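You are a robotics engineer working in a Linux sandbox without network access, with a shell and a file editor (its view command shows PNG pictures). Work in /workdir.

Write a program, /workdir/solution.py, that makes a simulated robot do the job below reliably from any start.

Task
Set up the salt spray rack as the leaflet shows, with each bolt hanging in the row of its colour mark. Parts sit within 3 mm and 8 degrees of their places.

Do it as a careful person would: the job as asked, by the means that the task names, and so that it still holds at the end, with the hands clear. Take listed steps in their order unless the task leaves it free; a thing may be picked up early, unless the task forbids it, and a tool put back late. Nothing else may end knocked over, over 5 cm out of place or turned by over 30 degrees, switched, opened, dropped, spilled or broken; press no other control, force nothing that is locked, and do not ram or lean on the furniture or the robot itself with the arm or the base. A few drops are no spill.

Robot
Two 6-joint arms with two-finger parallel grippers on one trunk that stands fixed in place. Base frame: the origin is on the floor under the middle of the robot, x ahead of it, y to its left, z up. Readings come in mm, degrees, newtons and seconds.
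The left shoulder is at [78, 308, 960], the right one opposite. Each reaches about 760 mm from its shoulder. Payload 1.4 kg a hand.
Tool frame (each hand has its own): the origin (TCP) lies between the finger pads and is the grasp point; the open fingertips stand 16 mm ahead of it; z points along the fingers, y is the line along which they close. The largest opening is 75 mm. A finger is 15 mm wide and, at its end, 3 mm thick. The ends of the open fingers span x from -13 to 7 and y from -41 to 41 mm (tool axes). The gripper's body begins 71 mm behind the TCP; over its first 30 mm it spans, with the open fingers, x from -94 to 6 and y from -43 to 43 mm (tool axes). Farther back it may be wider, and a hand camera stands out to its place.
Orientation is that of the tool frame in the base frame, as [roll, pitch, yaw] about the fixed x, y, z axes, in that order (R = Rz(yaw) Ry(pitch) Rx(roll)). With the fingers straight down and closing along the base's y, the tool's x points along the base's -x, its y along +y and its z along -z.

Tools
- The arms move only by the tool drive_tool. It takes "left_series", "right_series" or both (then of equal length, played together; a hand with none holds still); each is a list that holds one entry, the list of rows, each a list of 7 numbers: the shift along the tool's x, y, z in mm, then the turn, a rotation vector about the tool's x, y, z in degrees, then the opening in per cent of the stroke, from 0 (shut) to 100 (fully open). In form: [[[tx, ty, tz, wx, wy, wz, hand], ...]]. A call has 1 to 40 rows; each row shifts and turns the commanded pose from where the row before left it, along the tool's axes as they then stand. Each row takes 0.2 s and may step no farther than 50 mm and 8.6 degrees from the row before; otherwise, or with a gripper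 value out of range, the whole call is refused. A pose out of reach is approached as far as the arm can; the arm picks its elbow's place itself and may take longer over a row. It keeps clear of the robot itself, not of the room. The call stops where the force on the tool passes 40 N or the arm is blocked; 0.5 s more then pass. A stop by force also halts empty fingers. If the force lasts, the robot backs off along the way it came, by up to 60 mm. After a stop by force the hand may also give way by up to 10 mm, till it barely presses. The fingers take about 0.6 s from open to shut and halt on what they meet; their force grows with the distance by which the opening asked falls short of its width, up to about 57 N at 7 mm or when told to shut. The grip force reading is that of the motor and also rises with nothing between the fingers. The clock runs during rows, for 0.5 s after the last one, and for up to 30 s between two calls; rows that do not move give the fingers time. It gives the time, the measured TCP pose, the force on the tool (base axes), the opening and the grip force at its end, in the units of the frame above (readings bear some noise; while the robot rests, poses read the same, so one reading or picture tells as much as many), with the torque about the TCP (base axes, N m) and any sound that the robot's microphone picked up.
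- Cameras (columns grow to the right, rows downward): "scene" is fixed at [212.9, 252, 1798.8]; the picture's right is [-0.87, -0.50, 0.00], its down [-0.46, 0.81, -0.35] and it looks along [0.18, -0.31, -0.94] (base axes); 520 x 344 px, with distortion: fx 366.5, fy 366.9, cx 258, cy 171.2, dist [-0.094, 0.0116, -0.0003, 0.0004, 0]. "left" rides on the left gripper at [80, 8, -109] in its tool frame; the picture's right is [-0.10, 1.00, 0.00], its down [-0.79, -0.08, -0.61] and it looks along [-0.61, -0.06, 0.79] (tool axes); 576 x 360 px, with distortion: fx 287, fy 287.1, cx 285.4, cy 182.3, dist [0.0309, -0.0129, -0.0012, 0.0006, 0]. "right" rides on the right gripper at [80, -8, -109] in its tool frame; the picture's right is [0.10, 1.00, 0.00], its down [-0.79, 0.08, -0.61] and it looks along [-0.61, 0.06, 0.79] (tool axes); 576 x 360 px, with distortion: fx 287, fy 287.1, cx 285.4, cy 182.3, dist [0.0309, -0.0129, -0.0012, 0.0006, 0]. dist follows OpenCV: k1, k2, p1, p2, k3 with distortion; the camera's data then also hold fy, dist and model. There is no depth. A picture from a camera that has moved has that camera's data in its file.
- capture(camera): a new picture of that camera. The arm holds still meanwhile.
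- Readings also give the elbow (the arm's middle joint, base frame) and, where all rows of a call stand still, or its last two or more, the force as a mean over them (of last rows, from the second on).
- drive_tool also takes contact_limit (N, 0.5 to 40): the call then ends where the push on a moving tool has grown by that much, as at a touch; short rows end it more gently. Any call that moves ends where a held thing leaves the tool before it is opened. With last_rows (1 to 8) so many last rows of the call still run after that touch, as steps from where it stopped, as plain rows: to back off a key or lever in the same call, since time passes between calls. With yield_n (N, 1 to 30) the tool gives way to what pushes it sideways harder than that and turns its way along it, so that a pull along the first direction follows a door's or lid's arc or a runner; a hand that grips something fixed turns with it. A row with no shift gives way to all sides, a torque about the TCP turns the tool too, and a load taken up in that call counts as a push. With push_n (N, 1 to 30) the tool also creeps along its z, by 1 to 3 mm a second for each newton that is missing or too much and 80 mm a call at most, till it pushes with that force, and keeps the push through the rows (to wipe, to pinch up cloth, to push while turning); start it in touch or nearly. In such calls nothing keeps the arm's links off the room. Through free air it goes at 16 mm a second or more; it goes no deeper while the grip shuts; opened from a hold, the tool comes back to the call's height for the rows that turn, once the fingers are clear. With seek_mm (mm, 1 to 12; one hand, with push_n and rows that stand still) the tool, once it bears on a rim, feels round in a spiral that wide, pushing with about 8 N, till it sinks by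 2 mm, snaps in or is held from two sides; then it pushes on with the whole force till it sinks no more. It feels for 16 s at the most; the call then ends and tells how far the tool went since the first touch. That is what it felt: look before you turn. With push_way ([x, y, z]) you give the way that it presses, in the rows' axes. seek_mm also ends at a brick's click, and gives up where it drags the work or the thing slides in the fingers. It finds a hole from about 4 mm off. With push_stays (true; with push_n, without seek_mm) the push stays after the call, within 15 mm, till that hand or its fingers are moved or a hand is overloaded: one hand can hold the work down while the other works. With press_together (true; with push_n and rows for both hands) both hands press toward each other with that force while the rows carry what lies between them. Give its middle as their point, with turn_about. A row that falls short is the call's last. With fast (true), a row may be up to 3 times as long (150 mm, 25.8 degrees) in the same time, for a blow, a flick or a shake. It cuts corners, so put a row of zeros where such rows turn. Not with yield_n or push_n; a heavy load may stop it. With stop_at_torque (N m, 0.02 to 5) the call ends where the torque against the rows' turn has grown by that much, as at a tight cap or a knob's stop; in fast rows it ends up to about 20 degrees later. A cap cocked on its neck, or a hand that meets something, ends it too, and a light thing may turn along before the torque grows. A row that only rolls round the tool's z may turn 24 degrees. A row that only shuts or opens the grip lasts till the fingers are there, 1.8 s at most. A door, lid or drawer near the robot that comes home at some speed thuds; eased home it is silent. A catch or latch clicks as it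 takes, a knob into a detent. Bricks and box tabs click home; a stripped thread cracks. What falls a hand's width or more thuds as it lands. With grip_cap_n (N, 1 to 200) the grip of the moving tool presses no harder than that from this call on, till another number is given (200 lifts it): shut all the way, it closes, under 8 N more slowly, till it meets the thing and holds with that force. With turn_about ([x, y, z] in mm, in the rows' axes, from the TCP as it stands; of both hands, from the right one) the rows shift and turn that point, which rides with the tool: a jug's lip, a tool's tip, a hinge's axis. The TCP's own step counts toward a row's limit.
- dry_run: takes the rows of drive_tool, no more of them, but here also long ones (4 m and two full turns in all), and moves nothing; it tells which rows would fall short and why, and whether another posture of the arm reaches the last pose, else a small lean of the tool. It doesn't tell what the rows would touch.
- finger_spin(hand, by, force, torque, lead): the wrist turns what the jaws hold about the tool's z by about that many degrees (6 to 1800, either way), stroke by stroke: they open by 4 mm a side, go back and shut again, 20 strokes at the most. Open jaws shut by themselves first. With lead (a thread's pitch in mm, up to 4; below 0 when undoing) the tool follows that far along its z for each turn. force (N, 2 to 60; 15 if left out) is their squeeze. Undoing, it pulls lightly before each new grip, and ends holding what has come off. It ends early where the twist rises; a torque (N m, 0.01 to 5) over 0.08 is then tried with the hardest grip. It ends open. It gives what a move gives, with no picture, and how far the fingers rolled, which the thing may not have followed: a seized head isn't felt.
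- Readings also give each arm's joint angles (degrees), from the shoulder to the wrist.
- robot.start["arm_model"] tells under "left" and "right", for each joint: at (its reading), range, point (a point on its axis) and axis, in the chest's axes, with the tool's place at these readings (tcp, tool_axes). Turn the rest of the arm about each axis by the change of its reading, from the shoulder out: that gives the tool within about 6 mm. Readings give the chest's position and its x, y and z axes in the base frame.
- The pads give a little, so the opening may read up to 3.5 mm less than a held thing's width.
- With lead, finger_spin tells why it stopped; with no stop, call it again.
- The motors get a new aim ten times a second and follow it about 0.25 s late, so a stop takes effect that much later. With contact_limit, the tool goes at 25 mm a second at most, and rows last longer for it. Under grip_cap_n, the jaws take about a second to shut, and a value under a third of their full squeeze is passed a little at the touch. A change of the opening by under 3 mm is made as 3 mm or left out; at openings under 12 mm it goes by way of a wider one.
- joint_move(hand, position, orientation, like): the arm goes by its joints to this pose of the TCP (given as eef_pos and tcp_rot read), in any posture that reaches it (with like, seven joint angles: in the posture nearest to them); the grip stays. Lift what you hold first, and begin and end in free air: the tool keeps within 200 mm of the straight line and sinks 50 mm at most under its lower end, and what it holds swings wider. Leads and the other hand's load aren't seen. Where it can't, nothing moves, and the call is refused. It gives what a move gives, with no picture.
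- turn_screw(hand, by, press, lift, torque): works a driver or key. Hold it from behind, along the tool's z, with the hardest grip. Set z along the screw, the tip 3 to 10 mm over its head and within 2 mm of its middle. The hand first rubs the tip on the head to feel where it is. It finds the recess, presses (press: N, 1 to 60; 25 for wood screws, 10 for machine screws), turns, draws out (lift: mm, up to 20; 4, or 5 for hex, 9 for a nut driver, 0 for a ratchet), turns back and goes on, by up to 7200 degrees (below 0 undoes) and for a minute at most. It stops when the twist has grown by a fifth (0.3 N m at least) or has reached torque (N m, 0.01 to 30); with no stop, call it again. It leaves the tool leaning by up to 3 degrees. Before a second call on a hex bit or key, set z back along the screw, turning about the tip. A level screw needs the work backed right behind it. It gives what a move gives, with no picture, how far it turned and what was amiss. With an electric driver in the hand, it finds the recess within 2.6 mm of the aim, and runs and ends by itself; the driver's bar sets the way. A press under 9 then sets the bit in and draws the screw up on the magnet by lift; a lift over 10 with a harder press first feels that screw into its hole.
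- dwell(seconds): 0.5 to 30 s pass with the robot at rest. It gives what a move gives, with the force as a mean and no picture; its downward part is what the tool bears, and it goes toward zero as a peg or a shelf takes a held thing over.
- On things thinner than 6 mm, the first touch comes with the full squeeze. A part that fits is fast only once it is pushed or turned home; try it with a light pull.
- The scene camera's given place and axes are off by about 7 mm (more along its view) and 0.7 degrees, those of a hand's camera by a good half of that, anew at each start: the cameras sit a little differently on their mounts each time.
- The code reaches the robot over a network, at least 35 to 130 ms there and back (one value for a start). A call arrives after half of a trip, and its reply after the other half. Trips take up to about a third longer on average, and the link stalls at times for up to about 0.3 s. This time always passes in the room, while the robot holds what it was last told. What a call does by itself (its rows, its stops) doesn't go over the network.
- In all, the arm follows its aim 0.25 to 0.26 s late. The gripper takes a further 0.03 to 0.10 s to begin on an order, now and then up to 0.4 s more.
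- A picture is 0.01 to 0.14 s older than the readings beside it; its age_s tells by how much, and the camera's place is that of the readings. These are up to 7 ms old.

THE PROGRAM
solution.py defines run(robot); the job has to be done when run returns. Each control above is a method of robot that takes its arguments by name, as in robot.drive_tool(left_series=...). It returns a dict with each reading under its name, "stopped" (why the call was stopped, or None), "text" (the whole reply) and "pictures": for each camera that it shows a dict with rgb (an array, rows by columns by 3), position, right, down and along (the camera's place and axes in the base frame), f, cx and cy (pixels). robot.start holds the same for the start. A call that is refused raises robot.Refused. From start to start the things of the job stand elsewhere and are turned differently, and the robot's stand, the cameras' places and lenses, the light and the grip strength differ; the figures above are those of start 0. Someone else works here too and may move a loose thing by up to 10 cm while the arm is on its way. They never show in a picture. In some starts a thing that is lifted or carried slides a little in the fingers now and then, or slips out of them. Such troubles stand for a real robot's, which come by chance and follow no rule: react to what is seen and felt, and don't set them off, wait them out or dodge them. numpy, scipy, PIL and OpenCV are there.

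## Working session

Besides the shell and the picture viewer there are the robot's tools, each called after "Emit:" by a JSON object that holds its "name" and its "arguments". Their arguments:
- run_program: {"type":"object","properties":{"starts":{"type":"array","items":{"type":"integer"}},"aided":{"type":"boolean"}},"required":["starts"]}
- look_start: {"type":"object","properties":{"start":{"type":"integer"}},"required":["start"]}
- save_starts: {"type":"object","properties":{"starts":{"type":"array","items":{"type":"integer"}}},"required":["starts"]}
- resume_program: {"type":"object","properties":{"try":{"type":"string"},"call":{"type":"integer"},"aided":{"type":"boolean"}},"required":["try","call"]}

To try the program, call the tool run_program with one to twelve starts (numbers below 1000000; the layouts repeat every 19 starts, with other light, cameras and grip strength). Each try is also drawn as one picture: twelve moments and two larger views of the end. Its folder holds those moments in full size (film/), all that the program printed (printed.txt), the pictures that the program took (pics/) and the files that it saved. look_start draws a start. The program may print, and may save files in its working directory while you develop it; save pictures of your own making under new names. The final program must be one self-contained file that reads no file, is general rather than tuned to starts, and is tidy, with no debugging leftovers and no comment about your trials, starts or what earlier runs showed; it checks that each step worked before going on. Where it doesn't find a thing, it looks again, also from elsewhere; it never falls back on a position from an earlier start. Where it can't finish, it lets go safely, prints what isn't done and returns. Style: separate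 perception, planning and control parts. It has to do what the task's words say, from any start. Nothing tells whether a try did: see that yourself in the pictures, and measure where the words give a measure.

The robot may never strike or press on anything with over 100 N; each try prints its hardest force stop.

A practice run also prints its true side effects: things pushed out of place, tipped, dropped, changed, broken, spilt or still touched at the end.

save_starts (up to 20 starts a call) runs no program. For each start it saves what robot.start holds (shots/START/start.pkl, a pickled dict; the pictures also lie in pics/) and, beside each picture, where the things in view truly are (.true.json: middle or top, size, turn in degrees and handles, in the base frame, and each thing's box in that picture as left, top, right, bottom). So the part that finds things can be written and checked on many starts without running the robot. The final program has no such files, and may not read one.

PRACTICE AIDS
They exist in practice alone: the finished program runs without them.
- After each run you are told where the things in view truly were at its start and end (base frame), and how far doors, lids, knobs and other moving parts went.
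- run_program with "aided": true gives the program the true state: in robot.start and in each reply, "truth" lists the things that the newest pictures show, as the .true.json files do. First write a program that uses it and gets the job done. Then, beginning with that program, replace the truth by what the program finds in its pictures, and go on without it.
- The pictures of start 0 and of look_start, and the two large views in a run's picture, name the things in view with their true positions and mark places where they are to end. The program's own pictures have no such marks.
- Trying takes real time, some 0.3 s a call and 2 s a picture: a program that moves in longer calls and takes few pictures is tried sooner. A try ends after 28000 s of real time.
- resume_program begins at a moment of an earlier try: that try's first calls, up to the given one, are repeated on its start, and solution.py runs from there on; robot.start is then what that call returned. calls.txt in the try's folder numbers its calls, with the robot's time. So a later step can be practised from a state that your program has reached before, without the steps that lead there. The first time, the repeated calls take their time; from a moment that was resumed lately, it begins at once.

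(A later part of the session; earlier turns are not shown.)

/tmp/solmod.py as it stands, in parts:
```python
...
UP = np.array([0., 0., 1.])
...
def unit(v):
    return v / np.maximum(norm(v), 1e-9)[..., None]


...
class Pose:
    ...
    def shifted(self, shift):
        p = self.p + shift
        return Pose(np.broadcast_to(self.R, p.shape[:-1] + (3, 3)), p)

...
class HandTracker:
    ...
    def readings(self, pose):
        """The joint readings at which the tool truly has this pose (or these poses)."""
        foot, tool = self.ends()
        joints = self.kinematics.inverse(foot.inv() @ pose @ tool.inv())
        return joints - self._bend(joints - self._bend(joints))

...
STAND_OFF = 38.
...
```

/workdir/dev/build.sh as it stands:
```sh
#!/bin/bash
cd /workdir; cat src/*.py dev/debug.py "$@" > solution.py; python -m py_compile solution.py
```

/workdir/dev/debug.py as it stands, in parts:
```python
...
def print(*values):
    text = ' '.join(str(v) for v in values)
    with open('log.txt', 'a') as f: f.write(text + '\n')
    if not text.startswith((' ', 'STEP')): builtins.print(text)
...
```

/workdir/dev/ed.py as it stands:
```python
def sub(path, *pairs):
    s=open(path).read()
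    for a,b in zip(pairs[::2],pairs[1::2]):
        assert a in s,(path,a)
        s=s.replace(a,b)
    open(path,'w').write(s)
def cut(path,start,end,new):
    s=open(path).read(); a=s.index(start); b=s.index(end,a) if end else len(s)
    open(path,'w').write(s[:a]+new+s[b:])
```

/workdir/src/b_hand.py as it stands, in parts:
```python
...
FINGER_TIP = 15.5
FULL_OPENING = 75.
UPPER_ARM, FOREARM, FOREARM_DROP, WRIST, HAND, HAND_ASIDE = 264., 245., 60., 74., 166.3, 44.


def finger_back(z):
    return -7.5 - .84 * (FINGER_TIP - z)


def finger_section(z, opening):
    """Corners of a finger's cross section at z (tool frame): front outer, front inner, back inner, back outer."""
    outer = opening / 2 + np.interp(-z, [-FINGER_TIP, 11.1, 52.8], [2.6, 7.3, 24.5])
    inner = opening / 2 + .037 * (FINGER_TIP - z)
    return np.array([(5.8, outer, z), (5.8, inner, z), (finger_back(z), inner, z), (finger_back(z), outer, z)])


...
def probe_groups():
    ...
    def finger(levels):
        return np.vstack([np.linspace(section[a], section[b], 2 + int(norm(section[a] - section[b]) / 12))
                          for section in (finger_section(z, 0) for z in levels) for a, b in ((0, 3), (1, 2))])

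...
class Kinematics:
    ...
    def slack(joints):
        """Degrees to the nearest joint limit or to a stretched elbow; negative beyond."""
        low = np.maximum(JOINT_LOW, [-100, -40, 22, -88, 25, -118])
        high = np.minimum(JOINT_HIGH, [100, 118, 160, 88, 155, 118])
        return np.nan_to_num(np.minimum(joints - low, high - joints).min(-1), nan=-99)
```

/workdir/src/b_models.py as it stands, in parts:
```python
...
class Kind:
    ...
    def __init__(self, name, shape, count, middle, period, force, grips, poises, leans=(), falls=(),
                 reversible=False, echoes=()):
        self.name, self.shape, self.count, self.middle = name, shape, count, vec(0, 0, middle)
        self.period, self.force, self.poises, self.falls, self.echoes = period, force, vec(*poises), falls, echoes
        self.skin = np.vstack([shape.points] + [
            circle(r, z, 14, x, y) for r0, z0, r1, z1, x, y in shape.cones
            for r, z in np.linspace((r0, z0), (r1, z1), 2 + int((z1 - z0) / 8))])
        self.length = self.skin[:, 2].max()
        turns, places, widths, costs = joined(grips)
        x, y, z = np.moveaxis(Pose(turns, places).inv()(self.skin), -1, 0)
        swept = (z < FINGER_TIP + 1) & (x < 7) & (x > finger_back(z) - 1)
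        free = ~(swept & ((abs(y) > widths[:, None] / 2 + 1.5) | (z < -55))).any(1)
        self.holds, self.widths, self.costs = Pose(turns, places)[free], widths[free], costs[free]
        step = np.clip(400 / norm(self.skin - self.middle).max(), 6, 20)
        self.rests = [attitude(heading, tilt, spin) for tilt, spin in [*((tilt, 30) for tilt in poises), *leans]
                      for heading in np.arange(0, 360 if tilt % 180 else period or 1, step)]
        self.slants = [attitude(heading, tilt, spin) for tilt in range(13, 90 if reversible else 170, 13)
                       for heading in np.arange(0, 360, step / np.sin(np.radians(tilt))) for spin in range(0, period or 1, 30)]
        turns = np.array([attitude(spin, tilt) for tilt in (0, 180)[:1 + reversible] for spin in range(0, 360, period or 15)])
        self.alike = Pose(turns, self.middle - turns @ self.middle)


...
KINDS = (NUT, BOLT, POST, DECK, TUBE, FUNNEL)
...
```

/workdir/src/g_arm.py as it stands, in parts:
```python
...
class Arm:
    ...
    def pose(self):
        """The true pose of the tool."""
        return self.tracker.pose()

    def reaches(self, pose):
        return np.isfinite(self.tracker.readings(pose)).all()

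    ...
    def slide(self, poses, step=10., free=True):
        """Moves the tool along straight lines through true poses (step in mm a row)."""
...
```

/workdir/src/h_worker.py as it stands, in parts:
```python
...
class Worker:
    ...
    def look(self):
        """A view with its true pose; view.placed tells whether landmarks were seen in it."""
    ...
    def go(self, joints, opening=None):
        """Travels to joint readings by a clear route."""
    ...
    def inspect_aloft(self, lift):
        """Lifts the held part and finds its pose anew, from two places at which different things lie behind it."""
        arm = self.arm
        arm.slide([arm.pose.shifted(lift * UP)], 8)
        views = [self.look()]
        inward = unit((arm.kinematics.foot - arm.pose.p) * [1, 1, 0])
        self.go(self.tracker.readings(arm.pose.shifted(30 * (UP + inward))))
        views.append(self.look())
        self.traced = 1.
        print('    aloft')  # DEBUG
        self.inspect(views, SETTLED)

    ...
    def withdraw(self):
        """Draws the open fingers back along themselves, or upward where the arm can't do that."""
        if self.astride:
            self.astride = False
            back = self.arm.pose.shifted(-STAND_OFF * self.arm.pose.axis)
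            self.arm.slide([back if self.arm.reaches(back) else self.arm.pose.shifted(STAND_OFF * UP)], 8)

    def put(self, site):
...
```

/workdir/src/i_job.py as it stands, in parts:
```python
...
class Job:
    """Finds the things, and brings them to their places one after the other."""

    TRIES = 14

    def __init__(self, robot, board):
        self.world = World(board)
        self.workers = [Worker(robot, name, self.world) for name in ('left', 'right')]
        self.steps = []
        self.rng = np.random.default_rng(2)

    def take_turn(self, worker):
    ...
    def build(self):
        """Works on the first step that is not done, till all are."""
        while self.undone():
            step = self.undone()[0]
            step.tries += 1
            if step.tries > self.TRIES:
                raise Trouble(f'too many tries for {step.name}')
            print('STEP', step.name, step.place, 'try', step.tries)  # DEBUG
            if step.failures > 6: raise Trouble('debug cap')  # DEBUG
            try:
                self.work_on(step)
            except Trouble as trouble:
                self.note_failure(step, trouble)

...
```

```bash
cd /workdir; grep -A9 -E "^  CALL 6 rows" runs/026_start147/log.txt | cut -c1-200 | tail -9; grep -hE "^  CALL [0-9].*out of reach" runs/0[2]*/log.txt | sed -E 's/.*(left|right)_joint angles: (\[[^]]*\]).*(left|right)_elbow.*\| ([a-z]+ hand out.*)/\2 \4/' | cut -c1-260 | tail -22
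```

```text
  CALL from [-38.12  52.12  53.78  84.27  90.34   8.74] joints [-38.11  52.51  51.25  86.82  90.38   8.74] opening 44.1
  CALL commands [[-38.15  53.29  51.14  86.75  90.35   8.71]
 [-38.15  53.63  48.79  88.76  90.35   8.71]
 [-38.16  54.11  46.2   90.87  90.35   8.71]
 [-38.16  54.74  43.32  93.12  90.35   8.7 ]
 [-38.16  55.56  40.05  95.56  90.35   8.7 ]
 [-38.16  55.56  40.05  95.56  90.35   8.7 ]]
Trouble with a zinc bolt: a move was stopped: it was out of reach
STEP a zinc bolt (-34, 92.0, 781.7) try 10
[50.2, 49.6, 0.0, 40.2, 87.6, 90.1, 50.9] right hand out of reach, approached as far as the arm can: row 3 (row 3: joint 4 at its end (1 is at the shoulder); short
[63.1, 48.4, 0.0, 45.6, 87.3, 98.8, -71.8] right hand out of reach, approached as far as the arm can: row 3 (row 3: joint 4 at its end (1 is at the shoulder); shor
[-38.1, 52.6, 0.0, 51.1, 86.9, 90.4, 8.7] right hand out of reach, approached as far as the arm can: row 3 (row 3: joint 4 at its end (1 is at the shoulder); s
```

```bash
cd /workdir/dev; python - <<'E'
from lib import *
print([(k.name,len(k.costs)) for k in KINDS])
E
cat > e1.py <<'E'
from ed import *
sub('/workdir/src/b_hand.py', '''def finger_back(z):
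    return -7.5 - .84 * (FINGER_TIP - z)


def finger_section(z, opening):
''', '''def finger_back(z, flare=SEEN_FLARE):
    return -7.5 - flare * (FINGER_TIP - z)


def finger_section(z, opening, flare=SEEN_FLARE):
''', '''    return np.array([(5.8, outer, z), (5.8, inner, z), (finger_back(z), inner, z), (finger_back(z), outer, z)])
''', '''    back = finger_back(z, flare)
    return np.array([(5.8, outer, z), (5.8, inner, z), (back, inner, z), (back, outer, z)])
''', "(finger_section(z, 0) for z in levels) for a, b in ((0, 3), (1, 2))])", "(finger_section(z, 0, FULL_FLARE) for z in levels)\n                          for a, b in ((0, 3), (1, 2))])",
"FULL_OPENING = 75.\n", "FULL_OPENING = 75.\nSEEN_FLARE, FULL_FLARE = .84, 1.07  # how a finger's back slopes: as it shows, and with all the room that it needs\n")
sub('/workdir/src/b_models.py', "swept = (z < FINGER_TIP + 1) & (x < 7) & (x > finger_back(z) - 1)", "swept = (z < FINGER_TIP + 1) & (x < 7) & (x > finger_back(z, FULL_FLARE) - 1)")
sub('/workdir/src/g_arm.py', "return np.isfinite(self.tracker.readings(pose)).all()", "return self.kinematics.slack(self.tracker.readings(pose)) > 0")
sub('/workdir/src/h_worker.py', '''        inward = unit((arm.kinematics.foot - arm.pose.p) * [1, 1, 0])
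        self.go(self.tracker.readings(arm.pose.shifted(30 * (UP + inward))))
        views.append(self.look())
''', '''        aside = arm.pose.shifted(30 * (UP + unit((arm.kinematics.foot - arm.pose.p) * [1, 1, 0])))
        if arm.reaches(aside):
            self.go(self.tracker.readings(aside))
            views.append(self.look())
''', '''        """Draws the open fingers back along themselves, or upward where the arm can't do that."""
        if self.astride:
            self.astride = False
            back = self.arm.pose.shifted(-STAND_OFF * self.arm.pose.axis)
            self.arm.slide([back if self.arm.reaches(back) else self.arm.pose.shifted(STAND_OFF * UP)], 8)
''', '''        """Draws the open fingers back along themselves, or else upward, as far as the arm can do that."""
        if self.astride:
            self.astride, pose = False, self.arm.pose
            goals = (pose.shifted(share * STAND_OFF * way) for share in (1, .6, .3) for way in (-pose.axis, UP))
            self.arm.slide([next(filter(self.arm.reaches, goals), pose)], 8)
''')
sub('/workdir/src/i_job.py', "TRIES = 14", "TRIES = 24", "step.failures > 6", "step.failures > 11")
E
python e1.py; python - <<'E'
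from lib import *
print([(k.name,len(k.costs)) for k in KINDS])
E
cat w3.py; (timeout 570 python w3.py 0 3 4 6 7 9 > /tmp/a.txt 2>&1 &  timeout 570 python w3.py 10 11 12 13 14 15 > /tmp/b.txt 2>&1; wait); cat /tmp/a.txt /tmp/b.txt | cut -c1-200
```

```text
[('nut', 312), ('bolt', 581), ('post', 216), ('deck', 57), ('tube', 249), ('funnel', 72)]
[('nut', 312), ('bolt', 572), ('post', 216), ('deck', 53), ('tube', 249), ('funnel', 72)]
from w1 import *
import json,time,io,contextlib
trs=[HandTracker(Kinematics(s)) for s in (1,-1)]
d0=D['012_start0']; CL=Pose(*d0['board']).inv()(d0['cloth'])
def layout(s,flip=1):
    T={}
    for c in ('scene','right','left'):
        for t in json.load(open(f'/workdir/shots/{s}/pics/000_{c}.true.json'))['things']: T[(t['name'],tuple(t['centre']))]=t
    b=[t['centre'] for t in T.values() if t['name'].endswith('base')] or [[t['centre'][0]-50,t['centre'][1]-275] for t in T.values() if t['name'].endswith('deck')]
    w=World(Pose(None,(*b[0][:2],0))); w.leaflet=Body(leaflet_shape(),Pose(None,(b[0][0]+203,-60 if s==16 else -80,0))); w.cloth=Body(Shape().solid(w.board(CL)),Pose())
    for t in T.values():
        k=KN.get(t['name'].split()[-1])
        if k in (NUT,BOLT,TUBE,FUNNEL):
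            R=attitude(t['yaw']+90*flip,t['tilt'],30) if t['tilt'] else attitude(t['yaw']+30)
            if t['tilt'] and k is TUBE and s==14: R=attitude(-10,t['tilt'])
            if 0<t['tilt']<60 and k is NUT: R=attitude(180 if t['centre'][0]<b[0][0] else 0,t['tilt'],30)
            w.parts.append(Part(k,Pose(R,vec(*t['centre'])-R@vec(0,0,k.length/2)),t['name'].split()[0] if k is BOLT else None))
    return w
class FakeWorker:
    def __init__(s,t): s.tracker=t
def job_of(w):
    j=Job.__new__(Job); j.world=w; j.workers=[FakeWorker(t) for t in trs]; j.steps=leaflet_steps(dict(zinc=45,yellow=0,black=-45)); j.rng=np.random.default_rng(0); return j
def advance(j,step,limit=6):
    w=j.world; log=[]
    while step.part(w) is None and len(log)<limit:
        placed=[o.part(w) for o in j.steps]; loose=[p for p in w.parts if p not in placed]
        buf=io.StringIO()
        try:
            with contextlib.redirect_stdout(buf): hop=j.plan(step,[p for p in loose if step.suits(p)],loose)
        except Trouble: log.append('FAIL '+str([(p.middle.round(),p.pose.axis) for p in loose if step.suits(p)])); break
        if not hasattr(hop,'take'): log.append('NUDGE'); hop.part.pose=hop.part.pose.shifted(hop.shift); continue
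        tool=hop.part.pose@hop.take
        log.append(f"{'' if step.suits(hop.part) else 'N:'}{hop.cost:.0f}{'L' if hop.tracker is trs[0] else ''}/w{hop.width:.0f}/t{angle(tool.axis,-UP):.0f}"+(f"/s{norm(turn_of(hop.hold.R@hop.take.R.T)):.0f}" if norm(turn_of(hop.hold.R@hop.take.R.T))>1 else '')+('' if hop.opening>hop.width+12.9 else '/narrow')+('' if hop.site.carrier is not FLOOR else f'>fl{angle(hop.site.pose.axis,UP):.0f}')+('>hole' if hop.site.carrier is w.block else ''))
        hop.part.pose=hop.site.lands or hop.site.pose
    return log
if __name__=='__main__':
  for s in map(int,sys.argv[1:]):
    for flip in (1,-1):
        w=layout(s,flip)
        if flip<0 and all(angle(p.pose.axis,UP)<60 for p in w.parts): continue
        j=job_of(w); out=[]; t=time.time()
        for step in j.steps:
            log=advance(j,step)
            if log and (len(log)>1 or log[0][0] in 'FN' or float(log[0].split('/')[0].rstrip('L'))>20): out.append(step.kind.name+':'+' '.join(log))
            if log and log[-1].startswith('FAIL'): break
        print('L',s,flip,f'{time.time()-t:.0f}s',' | '.join(out),flush=True)
L 0 1 24s nut:23/w24/t35
L 0 -1 29s nut:23/w24/t35 | tube:35/w32/t0>fl90 6/w32/t35
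L 3 1 60s nut:41/w28/t5>fl45 2/w24/t0 | nut:48/w28/t20>fl45 1/w24/t0 | bolt:39/w24/t25/s13 | bolt:23/w27/t29
L 3 -1 55s nut:47/w14/t20>fl45 2/w24/t0 | nut:48/w28/t20>fl45 1/w24/t0 | bolt:21/w27/t25
L 4 1 31s bolt:50/w28/t30>hole 2/w24/t15
L 4 -1 30s 
L 6 1 23s 
L 6 -1 27s tube:36/w32/t15>fl90 6/w32/t40
L 7 1 32s bolt:26/w27/t25
L 7 -1 36s bolt:67/w16/t22>fl85 13/w28/t40
L 9 1 29s tube:36/w32/t29>fl0 1/w32/t25
L 9 -1 21s 
L 10 1 41s nut:43/w28/t5>fl45 2/w24/t0
L 10 -1 43s nut:43/w28/t5>fl45 2/w24/t0
L 11 1 42s bolt:60/w28/t30/s24>fl85 12/w28/t25 | bolt:57/w28/t35>fl85 11/w28/t30
L 11 -1 42s bolt:61/w28/t35/s24>fl85 11/w28/t30 | bolt:38/w28/t30>hole 2/w24/t15
L 12 1 30s bolt:31/w28/t40
L 12 -1 33s bolt:68/w16/t46>fl85 13/w28/t15
L 13 1 28s 
L 14 1 20s bolt:21/w27/t24 | bolt:22/w28/t15/s12 | tube:39/w32/t51>fl90 6/w32/t35
L 14 -1 30s nut:29/w24/t15/narrow | bolt:26/w27/t18 | tube:39/w32/t51>fl90 6/w32/t35
L 15 1 35s bolt:35/w24/t28/s9 | bolt:51/w28/t15/s12>hole 1/w24/t15
L 15 -1 34s bolt:41/w24/t25/s13 | bolt:53/w16/t14>fl85 12/w28/t35
```

```bash
cd /workdir; cp -r src old/src_027; bash dev/build.sh
```

```text
(no output)
```

Emit:
{"name": "run_program", "arguments": {"starts": [166,174,145,162,156,161,158,152]}}

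```text
start 166: the program ran to its end; ended at 1003 s after 567 calls; force stops 0; side effects: none; picture: runs/027_start166/film.png
truly, at the start (base frame, mm): plated sample nut middle [466.0, -228.0, 759.0], turned -84.0 degrees; plated sample nut middle [366.0, -379.0, 747.0], turned -42.0 degrees; rack post middle [430.0, 315.0, 792.0], turned -90.0 degrees; rack post middle [430.0, 263.0, 792.0], turned -90.0 degrees; rack post middle [430.0, 211.0, 792.0], turned -90.0 degrees; rack post middle [430.0, 159.0, 792.0], turned -90.0 degrees; rack deck middle [560.0, 240.0, 775.0], turned -90.0 degrees; zinc sample bolt middle [362.0, -264.0, 751.0], turned -24.0 degrees; zinc sample bolt middle [489.0, -304.0, 782.0], turned 143.0 degrees; yellow sample bolt middle [662.0, -164.0, 770.0], turned -85.0 degrees; yellow sample bolt middle [568.0, -390.0, 782.0], turned -95.0 degrees; black sample bolt middle [478.0, -508.0, 750.0], turned 14.0 degrees; black sample bolt middle [356.0, -349.0, 751.0], turned -38.0 degrees; fog collector tube middle [683.0, -226.0, 779.0], turned 75.0 degrees; fog collector funnel middle [667.0, -381.0, 764.0], turned -91.0 degrees; salt spray rack base middle [510.0, -35.0, 770.0], turned -90.0 degrees
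truly, at the end (base frame, mm): plated sample nut middle [474.0, -109.0, 775.0], turned -29.0 degrees; plated sample nut middle [473.0, -154.0, 775.0], turned -30.0 degrees; rack post middle [466.0, -63.0, 796.0], turned -136.0 degrees; rack post middle [466.0, 87.0, 796.0], turned -120.0 degrees; rack post middle [554.0, 87.0, 796.0], turned -105.0 degrees; rack post middle [554.0, -63.0, 796.0], turned -106.0 degrees; rack deck middle [510.0, 11.0, 839.0], turned -90.0 degrees; zinc sample bolt middle [476.0, 57.0, 812.0], turned 91.0 degrees; zinc sample bolt middle [544.0, 56.0, 812.0], turned -149.0 degrees; yellow sample bolt middle [476.0, 11.0, 812.0], turned -30.0 degrees; yellow sample bolt middle [543.0, 11.0, 812.0], turned -89.0 degrees; black sample bolt middle [476.0, -34.0, 812.0], turned 91.0 degrees; black sample bolt middle [544.0, -34.0, 812.0], turned 87.0 degrees; fog collector tube middle [538.0, -133.0, 799.0], turned 128.0 degrees; fog collector funnel middle [538.0, -132.0, 854.0], turned -91.0 degrees
Trouble with a black bolt: the hand does not fit where the bolt is to go
Trouble with a black bolt: the hand does not fit where the bolt is to go
The rack is set up.

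start 174: the program ran to its end; ended at 721 s after 413 calls; force stops 0; side effects: none; picture: runs/027_start174/film.png
truly, at the start (base frame, mm): plated sample nut middle [310.0, -444.0, 752.0], turned -88.0 degrees; plated sample nut middle [608.0, -412.0, 752.0], turned -83.0 degrees; rack post middle [380.0, 265.0, 792.0], turned -90.0 degrees; rack post middle [380.0, 213.0, 792.0], turned -90.0 degrees; rack post middle [380.0, 161.0, 792.0], turned -90.0 degrees; rack post middle [380.0, 109.0, 792.0], turned -90.0 degrees; rack deck middle [510.0, 190.0, 775.0], turned -90.0 degrees; zinc sample bolt middle [495.0, -453.0, 782.0], turned 8.0 degrees; zinc sample bolt middle [371.0, -194.0, 782.0], turned 92.0 degrees; yellow sample bolt middle [445.0, -392.0, 782.0], turned -168.0 degrees; yellow sample bolt middle [277.0, -479.0, 750.0], turned 86.0 degrees; black sample bolt middle [314.0, -261.0, 750.0], turned 163.0 degrees; black sample bolt middle [625.0, -467.0, 770.0], turned -25.0 degrees; fog collector tube middle [431.0, -316.0, 794.0], turned 38.0 degrees; fog collector funnel middle [604.0, -273.0, 764.0], turned 133.0 degrees; salt spray rack base middle [460.0, -85.0, 770.0], turned -90.0 degrees
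truly, at the end (base frame, mm): plated sample nut middle [426.0, -159.0, 775.0], turned -90.0 degrees; plated sample nut middle [424.0, -203.0, 775.0], turned -90.0 degrees; rack post middle [416.0, 37.0, 796.0], turned -123.0 degrees; rack post middle [505.0, 37.0, 796.0], turned -101.0 degrees; rack post middle [417.0, -113.0, 796.0], turned -102.0 degrees; rack post middle [505.0, -113.0, 796.0], turned -102.0 degrees; rack deck middle [460.0, -38.0, 839.0], turned -90.0 degrees; zinc sample bolt middle [494.0, 7.0, 812.0], turned 94.0 degrees; zinc sample bolt middle [426.0, 6.0, 812.0], turned 149.0 degrees; yellow sample bolt middle [494.0, -38.0, 812.0], turned -148.0 degrees; yellow sample bolt middle [426.0, -38.0, 812.0], turned 31.0 degrees; black sample bolt middle [427.0, -83.0, 812.0], turned -150.0 degrees; black sample bolt middle [495.0, -84.0, 812.0], turned 30.0 degrees; fog collector tube middle [488.0, -182.0, 799.0], turned 53.0 degrees; fog collector funnel middle [488.0, -181.0, 854.0], turned 151.0 degrees; orange cloth middle [579.0, -582.0, 761.0], its own corners [[646.0, -555.0, 757.0], [626.0, -667.0, 762.0], [633.0, -611.0, 792.0], [542.0, -496.0, 741.0]], 22% lying open
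The rack is set up.

start 145: the program ran to its end; ended at 582 s after 349 calls; force stops 0; side effects: none; picture: runs/027_start145/film.png
truly, at the start (base frame, mm): plated sample nut middle [606.0, -191.0, 759.0], turned -9.0 degrees; plated sample nut middle [450.0, -485.0, 747.0], turned 82.0 degrees; rack post middle [430.0, 315.0, 792.0], turned -90.0 degrees; rack post middle [430.0, 263.0, 792.0], turned -90.0 degrees; rack post middle [430.0, 211.0, 792.0], turned -90.0 degrees; rack post middle [430.0, 159.0, 792.0], turned -90.0 degrees; rack deck middle [560.0, 240.0, 775.0], turned -90.0 degrees; zinc sample bolt middle [661.0, -197.0, 770.0], turned 12.0 degrees; zinc sample bolt middle [564.0, -401.0, 782.0], turned 95.0 degrees; yellow sample bolt middle [342.0, -315.0, 770.0], turned 0.0 degrees; yellow sample bolt middle [697.0, -424.0, 750.0], turned 94.0 degrees; black sample bolt middle [360.0, -447.0, 770.0], turned -165.0 degrees; black sample bolt middle [456.0, -257.0, 782.0], turned -177.0 degrees; fog collector tube middle [388.0, -287.0, 794.0], turned -118.0 degrees; fog collector funnel middle [345.0, -195.0, 764.0], turned -67.0 degrees; salt spray rack base middle [510.0, -35.0, 770.0], turned -90.0 degrees
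truly, at the end (base frame, mm): plated sample nut middle [475.0, -154.0, 775.0], turned 30.0 degrees; plated sample nut middle [475.0, -109.0, 775.0], turned 150.0 degrees; rack post middle [466.0, -63.0, 796.0], turned -135.0 degrees; rack post middle [467.0, 87.0, 796.0], turned -120.0 degrees; rack post middle [555.0, 87.0, 796.0], turned -104.0 degrees; rack post middle [555.0, -63.0, 796.0], turned -105.0 degrees; rack deck middle [510.0, 12.0, 839.0], turned -90.0 degrees; zinc sample bolt middle [476.0, 56.0, 812.0], turned 90.0 degrees; zinc sample bolt middle [545.0, 56.0, 812.0], turned 150.0 degrees; yellow sample bolt middle [544.0, 11.0, 812.0], turned -32.0 degrees; yellow sample bolt middle [476.0, 12.0, 812.0], turned 150.0 degrees; black sample bolt middle [545.0, -34.0, 812.0], turned -90.0 degrees; black sample bolt middle [477.0, -33.0, 812.0], turned -149.0 degrees; fog collector tube middle [539.0, -133.0, 799.0], turned -100.0 degrees; fog collector funnel middle [540.0, -133.0, 854.0], turned -67.0 degrees
The rack is set up.

start 162: the program ran to its end; ended at 730 s after 421 calls; force stops 0; side effects: none; picture: runs/027_start162/film.png
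truly, at the start (base frame, mm): plated sample nut middle [313.0, -402.0, 752.0], turned 92.0 degrees; plated sample nut middle [312.0, -144.0, 747.0], turned 66.0 degrees; rack post middle [380.0, 315.0, 792.0], turned -90.0 degrees; rack post middle [380.0, 263.0, 792.0], turned -90.0 degrees; rack post middle [380.0, 211.0, 792.0], turned -90.0 degrees; rack post middle [380.0, 159.0, 792.0], turned -90.0 degrees; rack deck middle [510.0, 240.0, 775.0], turned -90.0 degrees; zinc sample bolt middle [322.0, -327.0, 770.0], turned 102.0 degrees; zinc sample bolt middle [307.0, -282.0, 770.0], turned 22.0 degrees; yellow sample bolt middle [437.0, -213.0, 782.0], turned 57.0 degrees; yellow sample bolt middle [338.0, -457.0, 770.0], turned 84.0 degrees; black sample bolt middle [413.0, -472.0, 770.0], turned 154.0 degrees; black sample bolt middle [610.0, -189.0, 770.0], turned 77.0 degrees; fog collector tube middle [368.0, -188.0, 794.0], turned -19.0 degrees; fog collector funnel middle [604.0, -297.0, 764.0], turned -172.0 degrees; salt spray rack base middle [460.0, -35.0, 770.0], turned -90.0 degrees
truly, at the end (base frame, mm): plated sample nut middle [425.0, -154.0, 775.0], turned -90.0 degrees; plated sample nut middle [426.0, -109.0, 775.0], turned 32.0 degrees; rack post middle [417.0, -63.0, 796.0], turned -137.0 degrees; rack post middle [417.0, 86.0, 796.0], turned -105.0 degrees; rack post middle [505.0, 86.0, 796.0], turned -105.0 degrees; rack post middle [505.0, -63.0, 796.0], turned -105.0 degrees; rack deck middle [461.0, 11.0, 839.0], turned -90.0 degrees; zinc sample bolt middle [427.0, 56.0, 812.0], turned -149.0 degrees; zinc sample bolt middle [496.0, 56.0, 812.0], turned 30.0 degrees; yellow sample bolt middle [495.0, 11.0, 812.0],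 turned 30.0 degrees; yellow sample bolt middle [427.0, 12.0, 812.0], turned 90.0 degrees; black sample bolt middle [495.0, -34.0, 812.0], turned -90.0 degrees; black sample bolt middle [427.0, -34.0, 812.0], turned 150.0 degrees; fog collector tube middle [489.0, -133.0, 799.0], turned -19.0 degrees; fog collector funnel middle [488.0, -133.0, 854.0], turned -157.0 degrees; orange cloth middle [579.0, -532.0, 761.0], its own corners [[646.0, -505.0, 757.0], [626.0, -617.0, 762.0], [633.0, -561.0, 792.0], [542.0, -446.0, 741.0]], 22% lying open
The rack is set up.

start 156: the program ran to its end; ended at 533 s after 319 calls; force stops 0; side effects: none; picture: runs/027_start156/film.png
truly, at the start (base frame, mm): plated sample nut middle [409.0, -514.0, 747.0], turned -89.0 degrees; plated sample nut middle [346.0, -444.0, 759.0], turned -164.0 degrees; rack post middle [380.0, 265.0, 792.0], turned -90.0 degrees; rack post middle [380.0, 213.0, 792.0], turned -90.0 degrees; rack post middle [380.0, 161.0, 792.0], turned -90.0 degrees; rack post middle [380.0, 109.0, 792.0], turned -90.0 degrees; rack deck middle [510.0, 190.0, 775.0], turned -90.0 degrees; zinc sample bolt middle [526.0, -255.0, 782.0], turned 95.0 degrees; zinc sample bolt middle [621.0, -378.0, 770.0], turned 27.0 degrees; yellow sample bolt middle [531.0, -478.0, 760.0], turned -3.0 degrees; yellow sample bolt middle [605.0, -435.0, 770.0], turned -12.0 degrees; black sample bolt middle [290.0, -391.0, 770.0], turned 153.0 degrees; black sample bolt middle [343.0, -220.0, 782.0], turned 45.0 degrees; fog collector tube middle [295.0, -236.0, 782.0], turned 91.0 degrees; fog collector funnel middle [607.0, -248.0, 764.0], turned -127.0 degrees; salt spray rack base middle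 [460.0, -85.0, 770.0], turned -90.0 degrees
truly, at the end (base frame, mm): plated sample nut middle [425.0, -158.0, 775.0], turned -30.0 degrees; plated sample nut middle [425.0, -203.0, 775.0], turned -150.0 degrees; rack post middle [416.0, -112.0, 796.0], turned -136.0 degrees; rack post middle [504.0, 37.0, 796.0], turned -105.0 degrees; rack post middle [416.0, 38.0, 796.0], turned -105.0 degrees; rack post middle [504.0, -112.0, 796.0], turned -120.0 degrees; rack deck middle [461.0, -38.0, 839.0], turned -90.0 degrees; zinc sample bolt middle [495.0, 7.0, 812.0], turned 150.0 degrees; zinc sample bolt middle [427.0, 7.0, 812.0], turned 90.0 degrees; yellow sample bolt middle [427.0, -38.0, 812.0], turned 149.0 degrees; yellow sample bolt middle [495.0, -37.0, 812.0], turned 31.0 degrees; black sample bolt middle [426.0, -83.0, 812.0], turned 149.0 degrees; black sample bolt middle [494.0, -83.0, 812.0], turned 31.0 degrees; fog collector tube middle [487.0, -182.0, 799.0], turned 91.0 degrees; fog collector funnel middle [487.0, -183.0, 854.0], turned -112.0 degrees; orange cloth middle [580.0, -583.0, 760.0], its own corners [[646.0, -556.0, 756.0], [626.0, -667.0, 762.0], [633.0, -611.0, 792.0], [542.0, -505.0, 741.0]], 21% lying open
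The rack is set up.

start 161: the program ran to its end; ended at 599 s after 364 calls; force stops 0; side effects: none; picture: runs/027_start161/film.png
truly, at the start (base frame, mm): plated sample nut middle [490.0, -409.0, 747.0], turned 21.0 degrees; plated sample nut middle [354.0, -269.0, 747.0], turned 164.0 degrees; rack post middle [430.0, 365.0, 792.0], turned -90.0 degrees; rack post middle [430.0, 313.0, 792.0], turned -90.0 degrees; rack post middle [430.0, 261.0, 792.0], turned -90.0 degrees; rack post middle [430.0, 209.0, 792.0], turned -90.0 degrees; rack deck middle [560.0, 290.0, 775.0], turned -90.0 degrees; zinc sample bolt middle [429.0, -243.0, 782.0], turned -146.0 degrees; zinc sample bolt middle [493.0, -308.0, 782.0], turned 91.0 degrees; yellow sample bolt middle [652.0, -311.0, 770.0], turned -88.0 degrees; yellow sample bolt middle [413.0, -404.0, 770.0], turned -68.0 degrees; black sample bolt middle [686.0, -255.0, 770.0], turned 82.0 degrees; black sample bolt middle [504.0, -361.0, 782.0], turned 92.0 degrees; fog collector tube middle [334.0, -206.0, 756.0], turned 119.0 degrees; fog collector funnel middle [653.0, -157.0, 764.0], turned 78.0 degrees; salt spray rack work board middle [510.0, 15.0, 761.0], turned -90.0 degrees
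truly, at the end (base frame, mm): plated sample nut middle [475.0, -59.0, 775.0], turned 30.0 degrees; plated sample nut middle [474.0, -104.0, 775.0], turned -151.0 degrees; rack post middle [467.0, -13.0, 796.0], turned -151.0 degrees; rack post middle [554.0, 137.0, 796.0], turned -104.0 degrees; rack post middle [466.0, 137.0, 796.0], turned -103.0 degrees; rack post middle [555.0, -13.0, 796.0], turned -105.0 degrees; rack deck middle [511.0, 62.0, 839.0], turned -90.0 degrees; zinc sample bolt middle [545.0, 106.0, 812.0], turned -149.0 degrees; zinc sample bolt middle [477.0, 107.0, 812.0], turned 150.0 degrees; yellow sample bolt middle [477.0, 61.0, 812.0], turned -30.0 degrees; yellow sample bolt middle [545.0, 62.0, 812.0], turned -30.0 degrees; black sample bolt middle [478.0, 16.0, 812.0], turned 150.0 degrees; black sample bolt middle [545.0, 17.0, 812.0], turned 148.0 degrees; fog collector tube middle [538.0, -83.0, 799.0], turned 27.0 degrees; fog collector funnel middle [538.0, -84.0, 854.0], turned 91.0 degrees; orange cloth middle [629.0, -482.0, 761.0], its own corners [[696.0, -455.0, 757.0], [676.0, -567.0, 762.0], [683.0, -511.0, 792.0], [592.0, -396.0, 741.0]], 22% lying open
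The rack is set up.

start 158: the program ran to its end; ended at 623 s after 356 calls; force stops 0; side effects: none; picture: runs/027_start158/film.png
truly, at the start (base frame, mm): plated sample nut middle [507.0, -509.0, 759.0], turned 80.0 degrees; plated sample nut middle [321.0, -499.0, 754.0], turned -147.0 degrees; rack post middle [380.0, 215.0, 792.0], turned -90.0 degrees; rack post middle [380.0, 163.0, 792.0], turned -90.0 degrees; rack post middle [380.0, 111.0, 792.0], turned -90.0 degrees; rack post middle [380.0, 59.0, 792.0], turned -90.0 degrees; rack deck middle [510.0, 140.0, 775.0], turned -90.0 degrees; zinc sample bolt middle [449.0, -583.0, 770.0], turned -156.0 degrees; zinc sample bolt middle [607.0, -267.0, 770.0], turned 147.0 degrees; yellow sample bolt middle [438.0, -391.0, 782.0], turned 6.0 degrees; yellow sample bolt middle [456.0, -444.0, 782.0], turned 65.0 degrees; black sample bolt middle [443.0, -313.0, 782.0], turned 141.0 degrees; black sample bolt middle [601.0, -476.0, 770.0], turned -112.0 degrees; fog collector tube middle [268.0, -310.0, 756.0], turned -93.0 degrees; fog collector funnel middle [277.0, -424.0, 760.0], turned 76.0 degrees; salt spray rack base middle [460.0, -135.0, 770.0], turned -90.0 degrees
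truly, at the end (base frame, mm): plated sample nut middle [423.0, -209.0, 775.0], turned -149.0 degrees; plated sample nut middle [425.0, -254.0, 775.0], turned -150.0 degrees; rack post middle [416.0, -13.0, 796.0], turned -121.0 degrees; rack post middle [416.0, -163.0, 796.0], turned -135.0 degrees; rack post middle [504.0, -13.0, 796.0], turned -119.0 degrees; rack post middle [504.0, -163.0, 796.0], turned -121.0 degrees; rack deck middle [460.0, -88.0, 839.0], turned -90.0 degrees; zinc sample bolt middle [426.0, -43.0, 812.0], turned -88.0 degrees; zinc sample bolt middle [494.0, -44.0, 812.0], turned -148.0 degrees; yellow sample bolt middle [426.0, -88.0, 812.0], turned 32.0 degrees; black sample bolt middle [426.0, -133.0, 812.0], turned -89.0 degrees; fog collector tube middle [488.0, -233.0, 799.0], turned 150.0 degrees; fog collector funnel middle [487.0, -232.0, 854.0], turned -12.0 degrees; orange cloth middle [579.0, -632.0, 761.0], its own corners [[646.0, -605.0, 757.0], [626.0, -717.0, 762.0], [633.0, -661.0, 792.0], [542.0, -546.0, 741.0]], 22% lying open; salt spray rack work board middle [460.0, -135.0, 761.0], turned -90.0 degrees
The rack is set up.

start 152: the program ran to its end; ended at 1519 s after 617 calls; force stops 0; side effects: none; picture: runs/027_start152/film.png
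truly, at the start (base frame, mm): plated sample nut middle [679.0, -213.0, 747.0], turned 103.0 degrees; plated sample nut middle [578.0, -465.0, 759.0], turned -10.0 degrees; rack post middle [430.0, 265.0, 792.0], turned -90.0 degrees; rack post middle [430.0, 213.0, 792.0], turned -90.0 degrees; rack post middle [430.0, 161.0, 792.0], turned -90.0 degrees; rack post middle [430.0, 109.0, 792.0], turned -90.0 degrees; rack deck middle [560.0, 190.0, 775.0], turned -90.0 degrees; zinc sample bolt middle [633.0, -351.0, 782.0], turned 69.0 degrees; zinc sample bolt middle [477.0, -347.0, 782.0], turned 123.0 degrees; yellow sample bolt middle [365.0, -192.0, 770.0], turned -142.0 degrees; yellow sample bolt middle [458.0, -270.0, 782.0], turned -101.0 degrees; black sample bolt middle [655.0, -453.0, 770.0], turned -39.0 degrees; black sample bolt middle [363.0, -467.0, 770.0], turned -67.0 degrees; fog collector tube middle [318.0, -358.0, 756.0], turned -94.0 degrees; fog collector funnel middle [471.0, -503.0, 764.0], turned 76.0 degrees; salt spray rack base middle [510.0, -85.0, 770.0], turned -90.0 degrees
truly, at the end (base frame, mm): plated sample nut middle [475.0, -204.0, 775.0], turned 89.0 degrees; plated sample nut middle [473.0, -158.0, 775.0], turned -31.0 degrees; rack post middle [466.0, -113.0, 796.0], turned -135.0 degrees; rack post middle [556.0, 33.0, 797.0], turned -102.0 degrees; rack post middle [461.0, 35.0, 797.0], turned -102.0 degrees; rack post middle [554.0, -113.0, 796.0], turned -105.0 degrees; rack deck middle [522.0, -15.0, 814.0], turned -90.0 degrees; zinc sample bolt middle [633.0, -351.0, 782.0], turned 69.0 degrees; zinc sample bolt middle [477.0, -347.0, 782.0], turned 123.0 degrees; yellow sample bolt middle [365.0, -192.0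, 770.0], turned -142.0 degrees; yellow sample bolt middle [458.0, -270.0, 782.0], turned -101.0 degrees; black sample bolt middle [655.0, -453.0, 770.0], turned -39.0 degrees; black sample bolt middle [363.0, -467.0, 770.0], turned -67.0 degrees; fog collector tube middle [318.0, -358.0, 756.0], turned -94.0 degrees; fog collector funnel middle [471.0, -503.0, 764.0], turned 76.0 degrees
Trouble with the deck: a move was stopped: stopped in row 12 (left hand): the held thing left the tool; the commanded pose is now the measured one
Giving up: too many tries for a post
Not done: a post
Not done: a post
Not done: the deck
Not done: a zinc bolt
Not done: a zinc bolt
Not done: a yellow bolt
Not done: a yellow bolt
Not done: a black bolt
Not done: a black bolt
Not done: the collector tube
Not done: the funnel
The rack is not finished.
```

```bash
cd /workdir; awk '/STEP the deck/{p=1} p' runs/027_start152/log.txt | grep -vE "^    (lower|reach|arrive)|CALL (from|commands)|^ \[" | cut -c1-170 | head -120
```

```text
STEP the deck (0, 47.0, 824.0) try 1
  hop 4.7 take 1.8 direct 4.7 arm 1 width 50 at 18.0 tilt 45 skew 0 goal
    look 60 l t 321.4 0.52 533 [-0.56 -0.93 -0.28 -0.17  0.02 -0.01]
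    refit deck 0.66 340 [-0.14  0.23  0.01  0.02  0.15  0.21]
    at grip [ 0.87 -0.03  0.46] [ 0.13 -0.15 -0.07]
    gripped 49.6 57.1
    look 61 l t 326.6 0.48 89 [-0.09  0.01 -0.07 -0.03  0.06  0.01]
    inspect  0.57 0.57 306 307 0.3 [-0.94 -0.48  0.62 -0.28 -0.04 -0.09] [-1.07 -0.36  0.74 -0.19 -0.12 -0.08]
    look 62 l t 330.8 0.53 66 [ 0.12  0.61 -0.38 -0.04  0.07  0.13]
    inspect  0.62 0.62 308 308 0.1 [ 0.04 -0.11 -0.15 -0.06 -0.    0.  ] [ 0.11 -0.13 -0.26 -0.09  0.01 -0.01]
  CALL 12 rows time_s: 335.1 | left_eef_pos: [516.6, -37.9, 892.1] | left_tcp_rot: [-177.3, 46.9, -177.5] | left_wrist_force: [0.3, -0.2, 0.4] | left_torque: [0.02, 0.03,
Trouble with the deck: a move was stopped: stopped in row 12 (left hand): the held thing left the tool; the commanded pose is now the measured one
    abandon True 5.54832371073935 0 [521.26 -37.88 872.85]
STEP the deck (0, 47.0, 824.0) try 2
    look 63 r t 349.4 0.51 488 [-0.56 -0.27  0.06  0.04  0.11 -0.06]
    look 64 r t 353.1 0.45 753 [-0.36  0.15 -0.44 -0.02  0.05 -0.05]
    look 65 r t 356.7 0.52 1042 [-0.11 -0.15 -0.23 -0.17 -0.05  0.07]
    look 66 r t 359.3 0.53 1042 [-0.96  0.32 -0.47 -0.08  0.18  0.04]
    look 67 r t 362.5 0.51 908 [-0.35  0.04  0.18 -0.07 -0.02 -0.03]
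    refit bolt 0.65 239 [ 0.11  0.25  0.12  0.34 -0.    1.44]
    refit bolt 0.58 189 [-0.13  0.73 -0.32  0.07  0.89 -0.53]
    refit nut 0.54 236 [-0.46 -0.01  0.18  0.57  0.19 -0.79]
    refit nut 0.58 178 [ 0.34 -0.09  0.05  0.09  0.5   0.21]
    refit post 0.64 130 [ 0.02  0.01 -0.11  0.07 -0.07  0.  ]
    refit post 0.72 206 [ 0.07 -0.4  -0.22 -0.24 -0.2   0.02]
    refit post 0.28 215 [-1.28 -0.26  0.09  0.57  0.66  0.  ]
  audit lost post [468.   38.  795.7]
    refit deck 0.15 1308 [-0.12  1.03 -0.44 -0.56 -0.24 -0.21]
    refit post 0.69 237 [-0.04  0.24  0.43  2.61 -7.39 -4.05]
  found post None [463.06  36.7  795.77] [-0.13 -0.04  0.99]
    refit deck 0.15 1334 [-1.5   0.82  0.36 -0.6   0.72  1.09]
    refit deck 0.12 822 [ -0.75   1.58  -0.5    1.67  -4.84 -10.31]
  examine [528. -16.] False None 0.0 0 None
  examine [592.  96.] False None 0.0 0 None
  examine [ 528. -532.] False None 0.0 0 None
  examine [488. -48.] False None 0.0 0 None
  examine [ 544. -104.] False None 0.0 0 None
  examine [584. -20.] False None 0.0 0 None
  examine [ 552. -592.] False None 0.0 0 None
  examine [ 332. -344.] False None 0.0 0 None
  examine [ 440. -404.] False None 0.0 0 None
  examine [488.  28.] False None 0.0 0 None
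  examine [ 428. -336.] False None 0.0 0 None
  examine [568.  40.] False None 0.0 0 None
  examine [ 368. -192.] False None 0.0 0 None
  examine [528. -16.] True None 0.0 0 None
  examine [592.  96.] True None 0.0 0 None
  examine [ 528. -532.] True None 0.0 0 None
STEP a post (-44.0, 122.0, 758.0) try 2
    look 68 l t 377.8 0.43 760 [-0.6   0.45  0.98  0.06  0.17  0.14]
    look 69 l t 380.7 0.46 738 [ 0.5  -0.47  0.22 -0.08 -0.05  0.05]
    look 70 l t 385.4 0.49 1023 [-0.29  0.39 -0.15  0.01  0.05 -0.01]
    look 71 l t 388.2 0.39 739 [ 1.27 -0.36 -0.35  0.03 -0.32 -0.05]
    look 72 l t 391.1 0.53 811 [-0.7   0.54 -0.28  0.12  0.18 -0.1 ]
    refit nut 0.57 107 [ 0.25 -0.44 -0.06 -0.07  0.12  0.69]
    refit post 0.14 120 [-0.13 -0.77 -0.04  0.23  0.02  0.  ]
  audit lost post [556.   38.  795.7]
    refit post 0.66 142 [-0.09  0.21  0.2   0.1  -0.02  0.01]
    refit post 0.63 297 [ 1.03 -0.18 -0.04 -0.05 -0.69 -0.3 ]
    refit deck 0.14 1311 [ 0.34  2.14 -0.27  4.09  1.24  8.01]
    refit post 0.27 250 [ 2.1  -2.31  1.1   4.43  0.55 -3.24]
    refit post 0.27 250 [ 2.1  -2.31  1.1   4.43  0.55 -3.24]
    refit deck 0.13 1413 [ 0.67  0.85  0.45  2.37 -2.02  6.74]
    refit post 0.12 313 [ 1.8  -0.5   0.97 -0.17 -3.16  0.14]
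    refit post 0.1 289 [1.22 2.76 0.12 0.02 0.73 0.09]
    refit post 0.1 233 [ 0.19  2.76  0.09 -0.06  1.12  0.37]
    refit post 0.1 200 [-0.67  2.63  0.43  0.99 -0.21  0.21]
    refit deck 0.12 959 [-2.73  0.34  0.27  1.46  1.09  2.38]
  examine [532. -20.] False None 0.0 0 None
  examine [468. -56.] False post 0.51 1 (array([471.67, -55.02, 773.55]), array([-0.13, -0.99, -0.08]))
  examine [488.  28.] False None 0.0 0 None
  examine [600. -84.] False None 0.0 0 None
  examine [624. -48.] False None 0.0 0 None
  examine [ 568. -116.] False None 0.0 0 None
  examine [ 460. -144.] False None 0.0 0 None
  examine [ 352. -268.] False None 0.0 0 None
  examine [632.   4.] False None 0.0 0 None
  examine [ 472. -308.] False None 0.0 0 None
  examine [ 468. -248.] False None 0.0 0 None
  examine [ 468. -204.] False None 0.0 0 None
  examine [ 324. -328.] False None 0.0 0 None
  examine [ 476. -352.] False None 0.0 0 None
  examine [468. -56.] True post 0.56 1 (array([467.25, -56.77, 775.65]), array([-0.43, -0.89,  0.17]))
  examine [532. -20.] True post 0.46 3 (array([512.55, -17.84, 784.34]), array([-0.75,  0.24,  0.61]))
  examine [488.  28.] True post 0.51 0 (array([472.8 , -11.73, 783.93]), array([-0.  ,  0.96,  0.28]))
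STEP a post (44.0, 122.0, 758.0) try 2
    look 73 l t 409.9 0.44 586 [-0.17  0.29 -0.13  0.14  0.03  0.03]
    look 74 l t 412.8 0.45 418 [-0.32  0.04 -0.09 -0.06  0.07 -0.03]
    look 75 l t 416.2 0.45 808 [ 0.16 -0.09  0.47  0.01 -0.14 -0.01]
    look 76 l t 420.2 0.44 627 [ 0.44 -0.63 -0.11 -0.09  0.04  0.16]
    look 77 l t 423.0 0.46 588 [-0.36  0.23  0.44  0.07  0.01  0.09]
    refit post 0.39 48 [ 0.23  0.3  -0.08 -0.3  -0.07 -0.01]
    refit post 0.58 307 [ 0.01  0.21 -0.04  0.04 -0.06  0.08]
    refit deck 0.15 1410 [ 0.09 -0.83 -0.72 -0.87  0.53 -1.16]
    refit post 0.32 333 [ 1.26 -2.24  0.93  4.73  1.06  5.11]
    refit post 0.32 333 [ 1.26 -2.24  0.93  4.73  1.06  5.11]
    refit deck 0.13 1425 [-0.37  1.31  1.25  0.58 -0.75  0.59]
    refit post 0.21 58 [ 0.77 -0.11  0.3   0.39  0.11  0.5 ]
    refit post 0.1 261 [-2.6  -0.24  0.88 -0.65  1.38 -0.14]
    refit post 0.07 223 [ 2.75  1.23  0.63 -0.44 -0.77  0.01]
    refit post 0.08 112 [-1.09  0.25 -0.23  0.77 -0.11  0.09]
    refit post 0.09 75 [-0.66  2.15  0.44 -0.64 -0.2  -0.01]
    refit deck 0.08 940 [-0.75  2.7  -0.09  3.96  0.93  8.74]
  examine [528. -24.] False None 0.0 0 None
  examine [480. -48.] False None 0.0 0 None
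  examine [568. -60.] False None 0.0 0 None
  examine [584. -16.] False None 0.0 0 None
  examine [492.  32.] False None 0.0 0 None
  examine [ 364. -248.] False None 0.0 0 None
  examine [ 376. -212.] False None 0.0 0 None
  examine [ 400. -124.] False None 0.0 0 None
  examine [ 504. -352.] False None 0.0 0 None
  examine [ 524. -500.] False None 0.0 0 None
  examine [ 516. -452.] False None 0.0 0 None
  examine [ 584. -248.] False None 0.0 0 None
  examine [ 548. -260.] False None 0.0 0 None
  examine [ 536. -212.] False None 0.0 0 None
  examine [528. -24.] True post 0.41 1 (array([515.49, -23.18, 790.41]), array([-0.79,  0.42,  0.45]))
  examine [480. -48.] True None 0.0 0 None
  examine [568. -60.] True None 0.0 0 None
```

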